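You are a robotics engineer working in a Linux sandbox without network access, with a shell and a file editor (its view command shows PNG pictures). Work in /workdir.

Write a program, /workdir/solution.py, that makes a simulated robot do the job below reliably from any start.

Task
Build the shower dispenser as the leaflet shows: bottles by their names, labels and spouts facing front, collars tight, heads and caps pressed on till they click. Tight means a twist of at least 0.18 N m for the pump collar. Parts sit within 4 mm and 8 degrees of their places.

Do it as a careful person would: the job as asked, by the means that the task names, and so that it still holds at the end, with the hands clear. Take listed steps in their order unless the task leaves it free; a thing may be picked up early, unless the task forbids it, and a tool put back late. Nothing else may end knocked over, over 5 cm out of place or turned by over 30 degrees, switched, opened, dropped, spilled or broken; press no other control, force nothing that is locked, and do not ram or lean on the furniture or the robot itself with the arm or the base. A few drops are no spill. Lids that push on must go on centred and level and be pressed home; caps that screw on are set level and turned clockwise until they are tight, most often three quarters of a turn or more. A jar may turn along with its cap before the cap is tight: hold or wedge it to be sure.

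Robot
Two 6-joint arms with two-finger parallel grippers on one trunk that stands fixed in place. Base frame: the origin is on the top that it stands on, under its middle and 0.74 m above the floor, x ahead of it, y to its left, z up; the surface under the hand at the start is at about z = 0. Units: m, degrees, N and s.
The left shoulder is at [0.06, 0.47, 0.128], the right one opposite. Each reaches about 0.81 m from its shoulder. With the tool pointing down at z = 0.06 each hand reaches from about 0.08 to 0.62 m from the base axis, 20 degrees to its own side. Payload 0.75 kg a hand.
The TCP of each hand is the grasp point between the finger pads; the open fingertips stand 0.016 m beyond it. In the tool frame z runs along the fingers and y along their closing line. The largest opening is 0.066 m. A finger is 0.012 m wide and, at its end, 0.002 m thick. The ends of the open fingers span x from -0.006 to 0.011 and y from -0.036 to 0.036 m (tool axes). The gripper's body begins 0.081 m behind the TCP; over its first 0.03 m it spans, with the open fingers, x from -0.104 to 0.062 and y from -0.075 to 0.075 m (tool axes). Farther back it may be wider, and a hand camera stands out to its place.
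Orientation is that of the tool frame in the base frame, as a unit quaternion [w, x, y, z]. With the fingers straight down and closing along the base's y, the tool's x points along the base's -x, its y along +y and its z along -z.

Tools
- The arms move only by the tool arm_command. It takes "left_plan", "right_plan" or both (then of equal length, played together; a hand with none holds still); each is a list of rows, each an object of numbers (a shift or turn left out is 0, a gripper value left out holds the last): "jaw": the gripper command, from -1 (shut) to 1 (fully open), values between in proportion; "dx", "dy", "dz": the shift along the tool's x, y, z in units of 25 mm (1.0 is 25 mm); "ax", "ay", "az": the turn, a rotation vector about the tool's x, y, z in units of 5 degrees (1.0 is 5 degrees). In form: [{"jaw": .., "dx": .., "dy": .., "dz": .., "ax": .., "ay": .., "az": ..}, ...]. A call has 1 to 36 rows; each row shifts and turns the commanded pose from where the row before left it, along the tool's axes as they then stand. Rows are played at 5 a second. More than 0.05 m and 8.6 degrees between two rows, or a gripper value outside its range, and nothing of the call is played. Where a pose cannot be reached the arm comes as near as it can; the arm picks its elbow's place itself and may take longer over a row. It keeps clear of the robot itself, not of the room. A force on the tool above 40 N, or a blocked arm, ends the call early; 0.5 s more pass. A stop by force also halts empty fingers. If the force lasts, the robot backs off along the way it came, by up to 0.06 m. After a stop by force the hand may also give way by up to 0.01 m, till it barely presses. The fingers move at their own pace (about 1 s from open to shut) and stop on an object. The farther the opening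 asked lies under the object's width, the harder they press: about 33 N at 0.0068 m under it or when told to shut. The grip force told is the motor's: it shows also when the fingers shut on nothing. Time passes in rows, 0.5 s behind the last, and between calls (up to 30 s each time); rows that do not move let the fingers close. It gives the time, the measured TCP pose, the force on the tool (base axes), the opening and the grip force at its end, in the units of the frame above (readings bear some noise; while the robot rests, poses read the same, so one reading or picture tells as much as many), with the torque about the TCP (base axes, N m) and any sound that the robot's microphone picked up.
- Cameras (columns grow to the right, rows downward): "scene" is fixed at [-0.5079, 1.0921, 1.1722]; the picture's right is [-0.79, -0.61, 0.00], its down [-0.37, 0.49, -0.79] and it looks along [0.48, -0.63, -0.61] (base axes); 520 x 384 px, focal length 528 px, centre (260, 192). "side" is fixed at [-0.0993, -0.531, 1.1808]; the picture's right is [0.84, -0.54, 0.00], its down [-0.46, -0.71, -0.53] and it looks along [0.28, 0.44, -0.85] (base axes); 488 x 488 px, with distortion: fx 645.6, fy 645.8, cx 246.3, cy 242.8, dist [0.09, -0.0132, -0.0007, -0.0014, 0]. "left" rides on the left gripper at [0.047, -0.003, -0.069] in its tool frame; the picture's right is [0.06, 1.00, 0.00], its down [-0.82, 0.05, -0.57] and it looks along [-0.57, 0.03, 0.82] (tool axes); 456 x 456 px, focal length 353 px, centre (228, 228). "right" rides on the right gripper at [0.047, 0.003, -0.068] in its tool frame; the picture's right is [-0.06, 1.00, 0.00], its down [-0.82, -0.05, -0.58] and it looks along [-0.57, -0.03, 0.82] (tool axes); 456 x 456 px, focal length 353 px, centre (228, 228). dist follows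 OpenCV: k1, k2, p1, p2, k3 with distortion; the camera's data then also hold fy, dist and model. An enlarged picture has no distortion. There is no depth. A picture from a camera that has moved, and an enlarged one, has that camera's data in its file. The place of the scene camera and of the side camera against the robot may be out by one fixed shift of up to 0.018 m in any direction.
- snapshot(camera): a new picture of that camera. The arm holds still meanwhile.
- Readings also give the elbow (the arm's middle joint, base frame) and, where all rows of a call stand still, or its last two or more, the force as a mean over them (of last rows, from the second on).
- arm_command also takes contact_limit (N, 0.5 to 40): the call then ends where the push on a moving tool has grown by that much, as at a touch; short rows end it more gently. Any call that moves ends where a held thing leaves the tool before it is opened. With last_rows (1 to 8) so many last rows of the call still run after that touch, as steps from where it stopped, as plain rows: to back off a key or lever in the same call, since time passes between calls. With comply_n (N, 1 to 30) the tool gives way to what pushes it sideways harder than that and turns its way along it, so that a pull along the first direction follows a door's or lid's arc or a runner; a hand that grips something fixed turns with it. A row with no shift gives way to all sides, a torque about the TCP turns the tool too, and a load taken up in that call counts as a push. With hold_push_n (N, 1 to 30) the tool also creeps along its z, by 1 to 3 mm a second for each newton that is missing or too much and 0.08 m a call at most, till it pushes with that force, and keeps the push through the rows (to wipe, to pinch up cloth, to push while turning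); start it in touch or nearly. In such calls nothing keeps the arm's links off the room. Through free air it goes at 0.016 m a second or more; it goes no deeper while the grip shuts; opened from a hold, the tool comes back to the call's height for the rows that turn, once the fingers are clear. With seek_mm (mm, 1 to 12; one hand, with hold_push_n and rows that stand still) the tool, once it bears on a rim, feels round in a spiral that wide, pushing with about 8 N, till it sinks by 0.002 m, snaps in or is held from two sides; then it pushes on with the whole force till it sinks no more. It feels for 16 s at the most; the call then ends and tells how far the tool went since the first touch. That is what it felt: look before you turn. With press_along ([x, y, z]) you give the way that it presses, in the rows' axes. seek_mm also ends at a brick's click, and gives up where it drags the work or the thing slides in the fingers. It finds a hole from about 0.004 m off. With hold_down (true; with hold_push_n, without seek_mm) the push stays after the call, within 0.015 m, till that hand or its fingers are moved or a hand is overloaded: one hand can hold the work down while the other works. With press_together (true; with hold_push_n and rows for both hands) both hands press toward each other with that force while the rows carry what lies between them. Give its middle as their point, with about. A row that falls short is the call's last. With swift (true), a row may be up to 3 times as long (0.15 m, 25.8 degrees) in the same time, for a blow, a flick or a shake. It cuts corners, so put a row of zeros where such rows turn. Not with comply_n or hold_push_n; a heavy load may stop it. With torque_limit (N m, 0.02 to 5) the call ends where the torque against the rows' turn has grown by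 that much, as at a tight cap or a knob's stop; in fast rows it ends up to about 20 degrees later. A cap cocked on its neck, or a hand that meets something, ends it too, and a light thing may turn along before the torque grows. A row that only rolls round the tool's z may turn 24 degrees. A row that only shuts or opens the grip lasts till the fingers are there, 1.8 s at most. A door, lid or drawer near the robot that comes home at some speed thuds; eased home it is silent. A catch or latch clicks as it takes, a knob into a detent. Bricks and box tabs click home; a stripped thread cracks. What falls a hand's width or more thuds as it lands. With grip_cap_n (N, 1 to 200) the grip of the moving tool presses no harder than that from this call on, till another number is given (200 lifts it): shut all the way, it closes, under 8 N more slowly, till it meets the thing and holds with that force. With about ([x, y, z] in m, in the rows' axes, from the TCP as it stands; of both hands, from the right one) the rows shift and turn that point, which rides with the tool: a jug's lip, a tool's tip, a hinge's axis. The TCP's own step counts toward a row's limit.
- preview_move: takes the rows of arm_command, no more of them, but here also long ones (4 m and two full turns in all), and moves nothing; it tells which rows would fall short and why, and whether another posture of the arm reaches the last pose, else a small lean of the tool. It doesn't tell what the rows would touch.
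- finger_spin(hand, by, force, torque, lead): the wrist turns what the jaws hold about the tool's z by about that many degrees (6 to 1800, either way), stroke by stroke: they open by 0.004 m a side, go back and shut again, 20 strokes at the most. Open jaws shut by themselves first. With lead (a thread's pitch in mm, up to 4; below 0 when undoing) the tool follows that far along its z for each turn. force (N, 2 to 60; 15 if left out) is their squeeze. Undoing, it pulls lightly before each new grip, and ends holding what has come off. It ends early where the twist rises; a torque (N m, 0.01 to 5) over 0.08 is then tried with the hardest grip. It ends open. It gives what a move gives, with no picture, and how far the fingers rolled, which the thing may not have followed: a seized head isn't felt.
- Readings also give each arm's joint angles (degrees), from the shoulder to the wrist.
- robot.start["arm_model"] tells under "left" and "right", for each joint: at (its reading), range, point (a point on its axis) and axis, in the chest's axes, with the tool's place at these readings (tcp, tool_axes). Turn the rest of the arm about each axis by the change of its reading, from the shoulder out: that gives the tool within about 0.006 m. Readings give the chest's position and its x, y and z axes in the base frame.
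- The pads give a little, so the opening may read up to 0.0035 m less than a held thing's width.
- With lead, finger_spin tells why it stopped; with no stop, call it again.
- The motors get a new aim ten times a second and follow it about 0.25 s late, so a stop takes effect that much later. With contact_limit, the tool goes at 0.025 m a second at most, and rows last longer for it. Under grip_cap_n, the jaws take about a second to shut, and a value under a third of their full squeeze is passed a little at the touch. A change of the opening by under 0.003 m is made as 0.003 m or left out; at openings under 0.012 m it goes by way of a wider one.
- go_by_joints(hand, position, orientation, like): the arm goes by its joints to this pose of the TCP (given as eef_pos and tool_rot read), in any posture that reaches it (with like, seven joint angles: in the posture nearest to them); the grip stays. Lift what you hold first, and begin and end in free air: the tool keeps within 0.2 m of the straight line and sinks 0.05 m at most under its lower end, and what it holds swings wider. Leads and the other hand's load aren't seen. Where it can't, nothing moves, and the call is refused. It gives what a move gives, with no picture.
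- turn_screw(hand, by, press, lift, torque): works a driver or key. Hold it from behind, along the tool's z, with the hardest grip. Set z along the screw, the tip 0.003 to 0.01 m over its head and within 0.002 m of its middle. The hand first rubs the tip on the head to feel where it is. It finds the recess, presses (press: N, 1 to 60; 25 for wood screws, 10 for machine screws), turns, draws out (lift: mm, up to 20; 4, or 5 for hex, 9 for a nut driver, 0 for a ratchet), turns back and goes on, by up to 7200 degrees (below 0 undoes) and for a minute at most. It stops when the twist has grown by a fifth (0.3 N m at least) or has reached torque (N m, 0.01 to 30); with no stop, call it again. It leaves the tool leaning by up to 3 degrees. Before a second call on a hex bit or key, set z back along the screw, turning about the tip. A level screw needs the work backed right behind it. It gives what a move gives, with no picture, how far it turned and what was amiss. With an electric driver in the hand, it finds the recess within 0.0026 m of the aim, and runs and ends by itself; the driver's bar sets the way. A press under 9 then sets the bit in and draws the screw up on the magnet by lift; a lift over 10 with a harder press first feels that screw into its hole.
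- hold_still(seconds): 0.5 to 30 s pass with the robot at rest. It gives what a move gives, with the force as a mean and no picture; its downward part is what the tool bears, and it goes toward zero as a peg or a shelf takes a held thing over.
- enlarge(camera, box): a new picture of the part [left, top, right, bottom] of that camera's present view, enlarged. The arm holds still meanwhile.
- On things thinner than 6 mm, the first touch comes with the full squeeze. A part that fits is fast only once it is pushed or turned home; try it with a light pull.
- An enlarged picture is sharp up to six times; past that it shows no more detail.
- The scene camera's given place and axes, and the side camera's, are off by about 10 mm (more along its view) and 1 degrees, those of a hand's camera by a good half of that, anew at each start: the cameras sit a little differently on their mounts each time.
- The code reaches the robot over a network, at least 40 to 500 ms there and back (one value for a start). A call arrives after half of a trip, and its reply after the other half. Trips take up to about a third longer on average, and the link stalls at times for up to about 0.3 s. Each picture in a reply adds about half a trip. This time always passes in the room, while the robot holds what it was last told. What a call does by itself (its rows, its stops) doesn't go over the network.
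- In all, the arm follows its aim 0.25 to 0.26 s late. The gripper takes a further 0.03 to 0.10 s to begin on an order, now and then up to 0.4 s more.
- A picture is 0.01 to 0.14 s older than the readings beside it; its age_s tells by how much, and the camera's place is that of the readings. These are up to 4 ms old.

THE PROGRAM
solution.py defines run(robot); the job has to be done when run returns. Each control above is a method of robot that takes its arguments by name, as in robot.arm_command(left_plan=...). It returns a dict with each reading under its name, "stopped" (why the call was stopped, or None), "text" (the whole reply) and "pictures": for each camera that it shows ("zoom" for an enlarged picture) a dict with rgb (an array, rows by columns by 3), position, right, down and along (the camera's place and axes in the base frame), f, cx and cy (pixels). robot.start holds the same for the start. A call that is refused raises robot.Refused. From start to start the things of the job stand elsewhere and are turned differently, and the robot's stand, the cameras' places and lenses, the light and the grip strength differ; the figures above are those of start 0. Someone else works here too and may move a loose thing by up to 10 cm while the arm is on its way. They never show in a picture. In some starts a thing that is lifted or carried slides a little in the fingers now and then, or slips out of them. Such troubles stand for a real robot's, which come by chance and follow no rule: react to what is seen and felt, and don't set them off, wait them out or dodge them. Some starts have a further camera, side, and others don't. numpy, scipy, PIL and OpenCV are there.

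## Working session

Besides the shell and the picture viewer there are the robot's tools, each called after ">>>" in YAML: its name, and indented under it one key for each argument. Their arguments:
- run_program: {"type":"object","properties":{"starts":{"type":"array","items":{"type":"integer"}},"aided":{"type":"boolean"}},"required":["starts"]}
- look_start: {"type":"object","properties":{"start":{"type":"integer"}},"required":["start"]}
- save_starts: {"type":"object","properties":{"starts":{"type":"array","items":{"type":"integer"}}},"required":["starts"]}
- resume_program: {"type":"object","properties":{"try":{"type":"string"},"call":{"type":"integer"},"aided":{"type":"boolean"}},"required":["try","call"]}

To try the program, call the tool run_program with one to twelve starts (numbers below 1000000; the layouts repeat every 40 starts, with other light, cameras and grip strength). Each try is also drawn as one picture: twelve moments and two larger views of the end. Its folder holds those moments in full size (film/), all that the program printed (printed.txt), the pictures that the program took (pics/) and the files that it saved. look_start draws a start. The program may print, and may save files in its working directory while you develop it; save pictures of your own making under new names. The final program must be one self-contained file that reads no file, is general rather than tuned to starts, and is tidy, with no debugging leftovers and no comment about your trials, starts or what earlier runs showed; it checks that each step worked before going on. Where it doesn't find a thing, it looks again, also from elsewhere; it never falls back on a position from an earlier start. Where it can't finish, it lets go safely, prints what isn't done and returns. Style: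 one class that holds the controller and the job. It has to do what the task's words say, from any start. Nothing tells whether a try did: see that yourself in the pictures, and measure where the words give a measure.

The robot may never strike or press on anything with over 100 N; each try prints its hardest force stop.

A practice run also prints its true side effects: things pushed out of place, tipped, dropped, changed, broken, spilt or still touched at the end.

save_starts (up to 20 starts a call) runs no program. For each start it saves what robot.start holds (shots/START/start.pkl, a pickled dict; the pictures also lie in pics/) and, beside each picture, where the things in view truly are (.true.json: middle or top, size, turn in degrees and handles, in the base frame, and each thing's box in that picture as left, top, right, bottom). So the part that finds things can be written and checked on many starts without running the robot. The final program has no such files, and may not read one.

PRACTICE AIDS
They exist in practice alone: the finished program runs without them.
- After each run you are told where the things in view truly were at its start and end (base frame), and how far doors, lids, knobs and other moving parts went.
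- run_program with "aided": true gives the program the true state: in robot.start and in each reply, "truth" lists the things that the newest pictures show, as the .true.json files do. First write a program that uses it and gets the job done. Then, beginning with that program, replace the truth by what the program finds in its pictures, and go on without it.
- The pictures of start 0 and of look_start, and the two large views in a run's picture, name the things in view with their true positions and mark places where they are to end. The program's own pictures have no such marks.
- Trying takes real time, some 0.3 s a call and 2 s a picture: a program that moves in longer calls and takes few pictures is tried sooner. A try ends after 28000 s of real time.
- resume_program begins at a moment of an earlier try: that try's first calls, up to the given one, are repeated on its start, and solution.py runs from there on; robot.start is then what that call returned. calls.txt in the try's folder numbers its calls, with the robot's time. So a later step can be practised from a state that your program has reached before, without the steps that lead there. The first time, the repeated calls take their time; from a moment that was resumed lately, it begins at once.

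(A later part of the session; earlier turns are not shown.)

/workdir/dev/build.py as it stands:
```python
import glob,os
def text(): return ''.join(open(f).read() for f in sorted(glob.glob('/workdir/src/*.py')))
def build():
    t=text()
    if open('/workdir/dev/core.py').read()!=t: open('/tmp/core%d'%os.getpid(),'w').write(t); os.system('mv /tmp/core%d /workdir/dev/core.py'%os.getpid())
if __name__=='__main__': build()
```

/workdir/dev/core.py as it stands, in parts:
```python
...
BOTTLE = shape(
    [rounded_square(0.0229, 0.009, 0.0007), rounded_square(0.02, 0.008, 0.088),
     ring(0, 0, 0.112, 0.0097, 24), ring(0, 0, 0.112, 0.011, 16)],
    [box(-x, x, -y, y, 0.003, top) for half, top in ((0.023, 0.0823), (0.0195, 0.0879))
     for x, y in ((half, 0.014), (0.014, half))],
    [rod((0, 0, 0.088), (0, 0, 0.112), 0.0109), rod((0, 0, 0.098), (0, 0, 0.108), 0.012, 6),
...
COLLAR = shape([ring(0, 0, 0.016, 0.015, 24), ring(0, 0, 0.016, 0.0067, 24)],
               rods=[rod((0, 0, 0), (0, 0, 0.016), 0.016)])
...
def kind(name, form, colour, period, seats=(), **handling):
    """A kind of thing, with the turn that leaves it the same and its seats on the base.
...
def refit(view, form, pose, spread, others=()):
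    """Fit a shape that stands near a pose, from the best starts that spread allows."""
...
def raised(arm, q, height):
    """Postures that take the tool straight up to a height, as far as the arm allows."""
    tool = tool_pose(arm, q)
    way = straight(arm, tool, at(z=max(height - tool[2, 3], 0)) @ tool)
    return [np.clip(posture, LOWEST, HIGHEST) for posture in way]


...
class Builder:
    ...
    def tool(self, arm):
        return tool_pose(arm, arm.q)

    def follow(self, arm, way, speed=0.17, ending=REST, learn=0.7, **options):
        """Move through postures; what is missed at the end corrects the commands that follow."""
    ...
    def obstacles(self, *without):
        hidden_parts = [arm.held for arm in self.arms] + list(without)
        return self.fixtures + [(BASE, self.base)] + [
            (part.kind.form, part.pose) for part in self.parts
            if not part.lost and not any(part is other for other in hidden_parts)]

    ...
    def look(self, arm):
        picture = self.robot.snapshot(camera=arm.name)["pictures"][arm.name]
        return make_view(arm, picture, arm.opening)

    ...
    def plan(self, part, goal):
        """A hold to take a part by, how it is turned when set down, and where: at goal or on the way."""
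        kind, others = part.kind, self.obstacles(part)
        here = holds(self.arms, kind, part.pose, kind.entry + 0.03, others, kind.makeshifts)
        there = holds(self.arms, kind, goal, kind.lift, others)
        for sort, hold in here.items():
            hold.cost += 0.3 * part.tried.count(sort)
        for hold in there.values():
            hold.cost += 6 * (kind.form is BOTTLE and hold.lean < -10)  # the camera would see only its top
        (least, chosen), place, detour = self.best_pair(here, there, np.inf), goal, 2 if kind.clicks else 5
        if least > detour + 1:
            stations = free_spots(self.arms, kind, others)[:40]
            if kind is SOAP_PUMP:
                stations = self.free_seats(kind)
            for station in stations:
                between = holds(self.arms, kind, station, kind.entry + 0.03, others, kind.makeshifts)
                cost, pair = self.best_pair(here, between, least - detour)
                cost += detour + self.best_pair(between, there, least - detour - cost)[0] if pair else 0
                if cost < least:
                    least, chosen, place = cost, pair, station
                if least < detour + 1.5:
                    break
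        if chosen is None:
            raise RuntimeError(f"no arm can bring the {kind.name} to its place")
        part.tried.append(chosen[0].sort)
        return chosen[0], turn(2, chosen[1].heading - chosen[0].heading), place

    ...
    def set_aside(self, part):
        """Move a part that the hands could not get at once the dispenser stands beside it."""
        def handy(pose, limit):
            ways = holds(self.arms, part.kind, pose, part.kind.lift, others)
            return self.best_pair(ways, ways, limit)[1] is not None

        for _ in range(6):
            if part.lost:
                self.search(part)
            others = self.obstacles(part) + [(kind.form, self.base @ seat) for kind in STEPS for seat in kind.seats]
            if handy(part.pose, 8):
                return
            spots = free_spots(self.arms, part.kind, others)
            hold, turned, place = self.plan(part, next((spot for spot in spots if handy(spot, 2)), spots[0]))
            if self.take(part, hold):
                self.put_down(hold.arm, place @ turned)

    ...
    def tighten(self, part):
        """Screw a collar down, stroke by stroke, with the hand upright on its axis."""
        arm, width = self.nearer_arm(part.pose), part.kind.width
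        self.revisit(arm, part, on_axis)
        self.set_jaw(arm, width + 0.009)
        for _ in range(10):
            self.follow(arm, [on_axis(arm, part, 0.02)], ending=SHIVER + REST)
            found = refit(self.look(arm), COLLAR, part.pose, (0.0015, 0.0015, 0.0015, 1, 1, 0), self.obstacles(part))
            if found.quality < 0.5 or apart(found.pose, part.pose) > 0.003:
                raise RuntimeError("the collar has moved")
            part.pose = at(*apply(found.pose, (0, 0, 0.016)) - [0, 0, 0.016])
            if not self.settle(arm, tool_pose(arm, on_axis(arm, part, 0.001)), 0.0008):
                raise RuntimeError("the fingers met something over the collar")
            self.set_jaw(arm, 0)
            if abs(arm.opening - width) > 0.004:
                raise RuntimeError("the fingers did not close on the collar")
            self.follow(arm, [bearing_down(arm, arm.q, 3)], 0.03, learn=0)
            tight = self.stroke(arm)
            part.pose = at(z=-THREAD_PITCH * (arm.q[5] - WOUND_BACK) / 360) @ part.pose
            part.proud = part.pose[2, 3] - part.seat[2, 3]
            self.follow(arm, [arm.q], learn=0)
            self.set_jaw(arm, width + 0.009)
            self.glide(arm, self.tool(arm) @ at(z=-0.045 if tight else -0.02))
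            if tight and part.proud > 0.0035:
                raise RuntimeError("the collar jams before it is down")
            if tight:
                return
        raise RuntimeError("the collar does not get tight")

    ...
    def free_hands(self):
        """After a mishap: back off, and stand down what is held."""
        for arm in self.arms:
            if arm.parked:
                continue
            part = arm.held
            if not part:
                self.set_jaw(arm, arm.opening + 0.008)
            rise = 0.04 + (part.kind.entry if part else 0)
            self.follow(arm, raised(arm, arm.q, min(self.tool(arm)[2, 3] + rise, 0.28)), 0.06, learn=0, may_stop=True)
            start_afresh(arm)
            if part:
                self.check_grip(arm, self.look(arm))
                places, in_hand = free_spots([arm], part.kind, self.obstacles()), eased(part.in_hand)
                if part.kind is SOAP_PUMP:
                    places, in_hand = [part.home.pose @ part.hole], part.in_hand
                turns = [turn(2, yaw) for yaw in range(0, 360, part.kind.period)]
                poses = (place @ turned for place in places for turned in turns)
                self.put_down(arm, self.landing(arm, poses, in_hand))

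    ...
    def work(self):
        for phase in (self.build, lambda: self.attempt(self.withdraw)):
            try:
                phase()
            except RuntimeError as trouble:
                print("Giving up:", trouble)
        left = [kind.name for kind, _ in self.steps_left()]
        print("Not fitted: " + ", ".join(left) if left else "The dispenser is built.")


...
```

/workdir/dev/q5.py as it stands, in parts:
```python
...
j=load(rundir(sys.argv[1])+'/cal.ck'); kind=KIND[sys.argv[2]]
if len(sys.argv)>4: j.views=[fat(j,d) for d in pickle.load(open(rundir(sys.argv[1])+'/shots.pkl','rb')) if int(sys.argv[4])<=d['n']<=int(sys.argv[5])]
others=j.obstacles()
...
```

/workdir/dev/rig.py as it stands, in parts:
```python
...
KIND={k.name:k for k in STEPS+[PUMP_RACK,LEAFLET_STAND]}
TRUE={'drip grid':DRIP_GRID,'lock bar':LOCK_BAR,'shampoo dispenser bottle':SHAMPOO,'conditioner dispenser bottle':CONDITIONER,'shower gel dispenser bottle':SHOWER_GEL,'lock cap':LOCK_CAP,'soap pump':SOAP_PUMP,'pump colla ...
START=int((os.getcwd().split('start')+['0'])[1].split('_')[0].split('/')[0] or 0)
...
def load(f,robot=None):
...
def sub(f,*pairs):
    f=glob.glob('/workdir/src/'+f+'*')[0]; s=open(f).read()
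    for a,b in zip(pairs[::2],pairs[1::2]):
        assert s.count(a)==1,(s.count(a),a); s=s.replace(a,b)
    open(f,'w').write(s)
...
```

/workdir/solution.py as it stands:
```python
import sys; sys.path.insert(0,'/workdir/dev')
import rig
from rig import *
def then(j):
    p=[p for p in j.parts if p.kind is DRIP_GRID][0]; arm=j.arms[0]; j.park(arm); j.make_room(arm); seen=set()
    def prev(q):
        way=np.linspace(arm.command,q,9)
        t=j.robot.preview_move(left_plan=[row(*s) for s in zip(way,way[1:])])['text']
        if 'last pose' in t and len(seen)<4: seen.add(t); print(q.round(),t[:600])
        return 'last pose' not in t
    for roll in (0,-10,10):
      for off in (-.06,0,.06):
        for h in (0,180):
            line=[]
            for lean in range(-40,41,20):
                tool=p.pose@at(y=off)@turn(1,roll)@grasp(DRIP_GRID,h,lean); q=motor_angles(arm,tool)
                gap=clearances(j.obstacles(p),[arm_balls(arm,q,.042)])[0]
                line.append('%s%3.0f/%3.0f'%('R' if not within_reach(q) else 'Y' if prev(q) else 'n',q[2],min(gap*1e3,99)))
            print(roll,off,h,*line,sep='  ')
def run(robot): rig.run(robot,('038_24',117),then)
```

View /workdir/view/a.png

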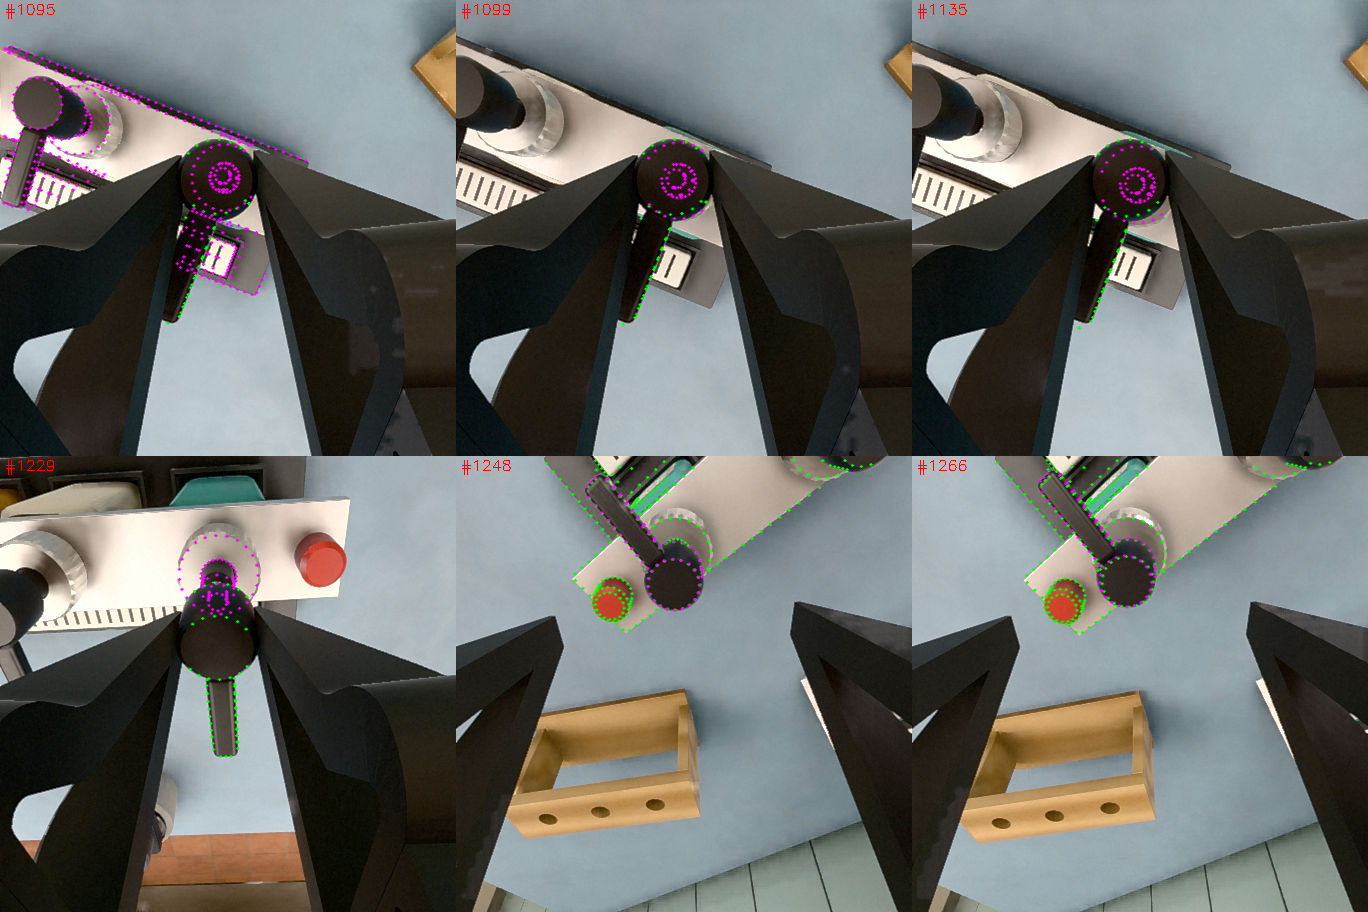

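```bash
cd /workdir/dev && python3 - <<'E'
from rig import *
sub('40','''            hold.cost += 6 * (kind.form is BOTTLE and hold.lean < -10)  # the camera would see only its top
''','''            if kind.form is BOTTLE or kind.clicks:
                hold.cost += 6 * (hold.lean < -10)  # the camera would see only its top
''')
for d in sorted(glob.glob('/workdir/runs/03[78]_*')):
    D=pickle.load(open(d+'/shots.pkl','rb')); H={}
    for s in D[-25:]:
        for t in s['truth']:
            if t['centre'][2]>.09 and t['name'] in('pump head','lock cap','pump collar','soap pump'): H[t['name'],round(t['centre'][1]/.02)]=t
    out=[]
    for n in ('lock cap','soap pump','pump collar','pump head'):
        out.append(' '.join('%d/%d'%(t['centre'][2]*1e3,t['tilt']) for k,t in sorted(H.items(),key=lambda x:-x[0][1]) if k[0]==n))
    print(d[-11:],*out,sep=' | ')
E
grep -h " push " ../runs/038_start{25,31,33,16}/log.txt | tr -s ' '
```

```text
037_start11 | 127/0 127/0 | 100/0 100/0 100/0 | 131/0 131/0 131/0 131/0 | 162/0 162/0 201/1 164/7
037_start12 | 127/0 127/0 | 100/0 100/0 100/0 100/0 | 131/0 131/0 131/0 | 162/0 162/1 162/0
037_start13 | 127/0 127/0 | 100/0 100/0 100/0 | 131/0 131/0 131/0 | 162/0 162/2 208/0 162/0
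037_start14 | 127/0 127/0 | 100/0 100/0 100/0 100/0 | 131/0 131/0 131/0 131/0 | 162/2 162/0 205/0 208/1 162/0
037_start15 | 127/0 127/0 | 100/0 100/0 100/0 | 131/0 131/0 131/0 | 162/0 162/0 162/0
037_start16 |  |  |  | 
037_start17 | 127/0 127/0 | 100/0 100/0 100/0 | 131/0 131/0 131/0 | 162/0 162/1 162/1
037_start18 | 127/0 127/0 | 100/0 100/0 100/0 | 131/0 131/0 131/0 | 162/0 232/37 162/2 162/1 167/21
037_start19 | 127/0 127/0 | 100/0 100/0 100/0 100/0 | 131/0 131/0 131/0 | 162/0 162/0 167/2 162/0
037_start20 | 127/0 127/0 | 100/0 100/0 100/0 | 131/0 131/0 131/0 | 162/0 162/1 183/0 162/1
037_start21 | 127/0 127/0 | 100/0 100/0 100/0 100/0 | 131/0 131/0 131/0 | 162/0 162/3 210/0 162/0
037_start22 | 127/0 127/0 | 100/0 100/0 100/0 | 131/0 131/0 131/0 | 162/0 162/0 162/0
038_start16 | 127/0 127/0 | 100/0 100/0 100/0 | 131/0 131/0 131/0 | 162/0 162/0 162/0
038_start23 | 127/0 127/0 | 100/0 100/0 100/0 | 131/0 131/0 131/0 | 162/0 162/0 204/1 162/0
038_start24 |  |  |  | 
038_start25 | 127/0 127/0 | 100/0 100/0 100/0 | 131/0 131/0 131/0 | 162/0 162/0 162/5
038_start26 | 127/0 127/0 | 100/0 100/0 100/0 | 132/0 131/0 131/0 | 162/0 162/1 162/1
038_start27 | 127/0 127/0 | 100/0 100/0 100/0 | 131/0 131/0 131/0 | 162/1 162/0 162/0
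038_start28 | 127/0 127/0 | 100/0 100/0 100/0 | 131/0 131/0 131/0 | 162/0 162/0 162/1
038_start29 | 127/0 127/0 |  |  | 
038_start30 | 127/0 127/0 | 100/0 100/0 100/0 | 131/0 131/0 131/0 131/0 | 162/0 211/0 162/0 162/0
038_start31 | 127/0 127/0 | 100/0 100/0 100/0 | 131/0 131/0 131/0 | 209/0 162/0 210/0 162/1 162/1
038_start32 | 127/0 127/0 | 100/0 100/0 100/0 | 132/0 131/0 131/0 | 162/0 162/0 162/0
038_start33 | 127/0 127/0 | 100/0 100/0 100/0 | 131/0 131/0 131/0 | 162/0 162/1 162/2
#344 push 8 [-0.1 0.5 -1.5 -0.3 -0. -0.6] [0.6, -0.7, 25.0]
#402 push 8 [ 0.3 0.4 -1.1 0.4 -0.2 -0.5] [6.0, 9.5, 27.2]
#985 push 8 [-0.1 0.1 -6.4 0.3 0.4 -0.2] [-3.6, 3.2, 18.6]
#1048 push 8 [-0.2 0.3 -6. -0.5 0.6 0. ] [0.3, 2.7, 20.9]
#1260 push 8 [-0.6 -0.6 -4.9 -0.6 0.1 -0.2] [1.9, 1.9, 20.9]
#335 push 8 [-0. 0.4 1.2 0.1 -0.2 0.1] [-3.3, 4.2, 30.7]
#394 push 8 [-0.1 -0.3 -0.4 0.4 -0.3 -0.2] [2.0, 3.1, 29.4]
#988 push 8 [-0. -0. -4. 0.5 0.4 -0.1] [-1.9, 3.1, 20.2]
#1053 push 8 [-0.1 0.1 -6.2 0.9 0.4 -0. ] [-1.0, 2.8, 17.6]
#1115 push 8 [ 0.1 -0. -4.7 -0.5 0.2 -0.2] [3.1, 3.2, 26.5]
#333 push 8 [-0.3 -0.1 -0.7 -0.4 -0.2 -0.2] [3.2, -6.5, 30.0]
#396 push 8 [-0.3 0.9 0.1 0.6 -0.1 0.2] [-0.1, 2.7, 26.2]
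#964 push 8 [ 0.2 -0.2 -4.6 0.6 0.3 -0.1] [-1.3, 2.5, 19.0]
#1022 push 8 [-0. 0.2 -6.5 0.7 0.2 -0.1] [2.2, -1.7, 20.6]
#1084 push 8 [-0.1 -0.1 -3.4 -0.6 0. 0. ] [0.4, 0.9, 23.1]
#357 push 8 [ 0.2 0.6 0.7 0.3 0.1 -0.5] [2.1, 6.6, 31.5]
#1017 push 10 [ 0.1 -0.2 -5.9 0.6 0.8 -0.3] [-1.9, 0.6, 20.5]
#1088 push 8 [ 0.3 -0.1 -6.1 0.6 0.4 -0.2] [-2.3, 4.0, 16.5]
#1164 push 8 [-0.3 0.5 -6. 0.5 0. 0.1] [-0.3, 2.3, 18.1]
```

```bash
cd /workdir/dev; for s in 16 23 25 26 27 28 30 31 32 33; do echo "== $s"; grep -h " stroke " ../runs/038_start$s/log.txt | awk '{n++} /True/{printf "%d:", n; printf " %s %s ..", $4, $5; for(i=(NF-12>5?NF-12:6);i<NF;i++) printf " %s",$i; print ""; n=0}' | sed 's/0\././g'; done
```

```text
== 16
4: -153:.04 -105:.04 .. 39:.10 62:-.03S 63:.08 65:.23 67:.19 70:.06 71:.18 73:.18 75:.24 77:.30 78:.34 w.0304
4: -153:.05 -105:.03 .. 39:.06 64:-.02S 65:.03 67:.23 69:.17 71:.09 72:.17 74:.22 76:.26 78:.32 80:.35 w.0304
4: -153:.04 -105:.08 .. -58:.05 -10:.06 39:.01 68:-.04S 69:.08 71:.28 72:.27 74:.35 w.0304
== 23
4: -153:.07 -105:.07 .. -57:.06 -10:.06 39:.04 62:-.00S 62:.24 64:.33 66:.42 w.0310
4: -153:.05 -105:.04 .. -57:.05 -9:.05 39:.06 66:-.02S 67:.12 68:.33 69:.43 w.0306
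4: -153:.04 -106:.06 .. -57:.05 -9:.02 39:.06 62:-.04S 63:.05 64:.32 65:.40 w.0310
== 25
4: -153:.08 -105:.09 .. -58:.08 -10:.08 39:.10 60:-.06S 61:.05 62:.18 64:.31 66:.43 w.0310
4: -153:.06 -105:.06 .. 62:-.03S 63:.06 64:.28 66:.28 68:.23 71:.11 73:.18 74:.23 76:.23 78:.31 80:.40 w.0304
4: -153:.05 -105:.04 .. -57:.04 -9:.02 39:.06 62:-.03S 63:.14 64:.32 66:.41 w.0310
== 26
4: -153:.04 -105:.07 .. 65:-.05S 66:.06 68:.24 69:.26 72:.21 74:.07 76:.15 78:.20 79:.23 81:.37 83:.39 w.0302
4: -153:.04 -105:.02 .. 60:.10 61:.27 63:.30 66:.13 68:.11 70:.07 72:.22 73:.24 75:.26 77:.27 79:.33 w.0302
4: -153:.08 -105:.04 .. -57:.03 -9:.06 39:.05 62:-.02S 63:.07 65:.34 66:.39 w.0307
== 27
4: -153:.07 -105:.07 .. -57:.03 -9:.05 39:.09 67:-.06S 68:.05 69:.21 71:.29 73:.33 75:.40 w.0304
4: -153:.01 -105:.08 .. 66:.11 67:.21 70:.17 72:.16 74:.07 76:.08 78:.12 79:.22 81:.28 83:.33 84:.33 w.0304
4: -153:.08 -105:.05 .. -57:.06 -9:.06 39:.03 63:-.03S 64:.03 65:.31 67:.37 w.0304
== 28
4: -153:.10 -105:.07 .. -57:.07 -9:.04 39:.07 63:-.02S 64:.02 66:.15 67:.22 69:.21 71:.28 73:.35 75:.42 w.0304
4: -153:.07 -105:.03 .. -57:.05 -9:.02 38:.01 61:-.03S 62:.16 63:.28 64:.39 w.0312
4: -153:.09 -105:.06 .. -57:.03 -9:.05 39:.05 64:-.06S 65:.06 66:.25 68:.33 70:.39 w.0304
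== 30
4: -153:.03 -105:.04 .. -57:.06 -9:.04 39:.04 61:-.05S 63:.08 64:.12 66:.26 67:.37 w.0306
4: -153:.06 -105:.05 .. -57:.06 -9:.10 39:.07 66:-.07S 67:.05 68:.24 70:.27 72:.31 74:.33 w.0304
4: -153:.08 -106:.03 .. -58:.05 -9:.00 39:.05 64:-.06S 66:.10 67:.32 69:.35 w.0306
== 31
4: -153:.09 -105:.05 .. -57:.01 -9:.06 39:.04 58:-.01S 60:.03 61:.22 63:.29 64:.39 w.0305
4: -153:.03 -105:.05 .. -57:.06 -9:.02 39:.05 61:-.05S 62:.05 63:.31 65:.30 67:.28 w.0312
4: -153:.04 -105:.05 .. -57:.06 -9:.09 39:.05 63:-.05S 64:.10 65:.28 67:.30 69:.39 w.0302
== 32
4: -153:.04 -106:.04 .. -58:.04 -10:.08 38:.06 64:-.04S 66:.01 66:.19 68:.25 70:.33 72:.36 w.0304
4: -154:.04 -105:.04 .. -58:.04 -9:.04 39:.06 61:-.02S 62:.08 63:.30 65:.40 w.0304
4: -153:.04 -105:.04 .. -57:.08 -9:.05 39:.07 67:-.04S 68:.17 70:.26 71:.26 73:.32 75:.36 w.0304
== 33
4: -153:.07 -105:.09 .. -57:.06 -9:.07 39:.02 62:.01S 63:.05 65:.19 66:.28 68:.37 69:.41 w.0308
4: -153:.07 -105:.09 .. -57:.05 -9:.02 39:.05 60:-.02S 61:.16 62:.31 64:.39 w.0310
4: -153:.06 -105:.07 .. -57:.05 -9:.07 39:.06 66:-.01S 67:.09 68:.25 70:.33 72:.34 w.0304
```

```bash
cd /workdir/dev && python3 - <<'E'
from rig import *
sub('40','''            others = self.obstacles(part) + [(kind.form, self.base @ seat) for kind in STEPS for seat in kind.seats]
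''','''            others = self.obstacles(part) + [(kind.form, self.base @ seat)
                                             for kind in STEPS for seat in kind.seats]
''','''            found = refit(self.look(arm), COLLAR, part.pose, (0.0015, 0.0015, 0.0015, 1, 1, 0), self.obstacles(part))
''','''            found = refit(self.look(arm), COLLAR, part.pose, (0.0015, 0.0015, 0.0015, 1, 1, 0),
                          self.obstacles(part))
''','''            rise = 0.04 + (part.kind.entry if part else 0)
            self.follow(arm, raised(arm, arm.q, min(self.tool(arm)[2, 3] + rise, 0.28)), 0.06, learn=0, may_stop=True)
''','''            height = self.tool(arm)[2, 3] + 0.04 + (part.kind.entry if part else 0)
            self.follow(arm, raised(arm, arm.q, min(height, 0.28)), 0.06, learn=0, may_stop=True)
''','''            except RuntimeError as trouble:
                print("Giving up''','''            except Exception as trouble:
                print("Giving up''')
E
python3 lint.py | tail -1; cp core.py ../solution.py; cp -r ../src ../src_040
```

```text
lines 1897 long []
```

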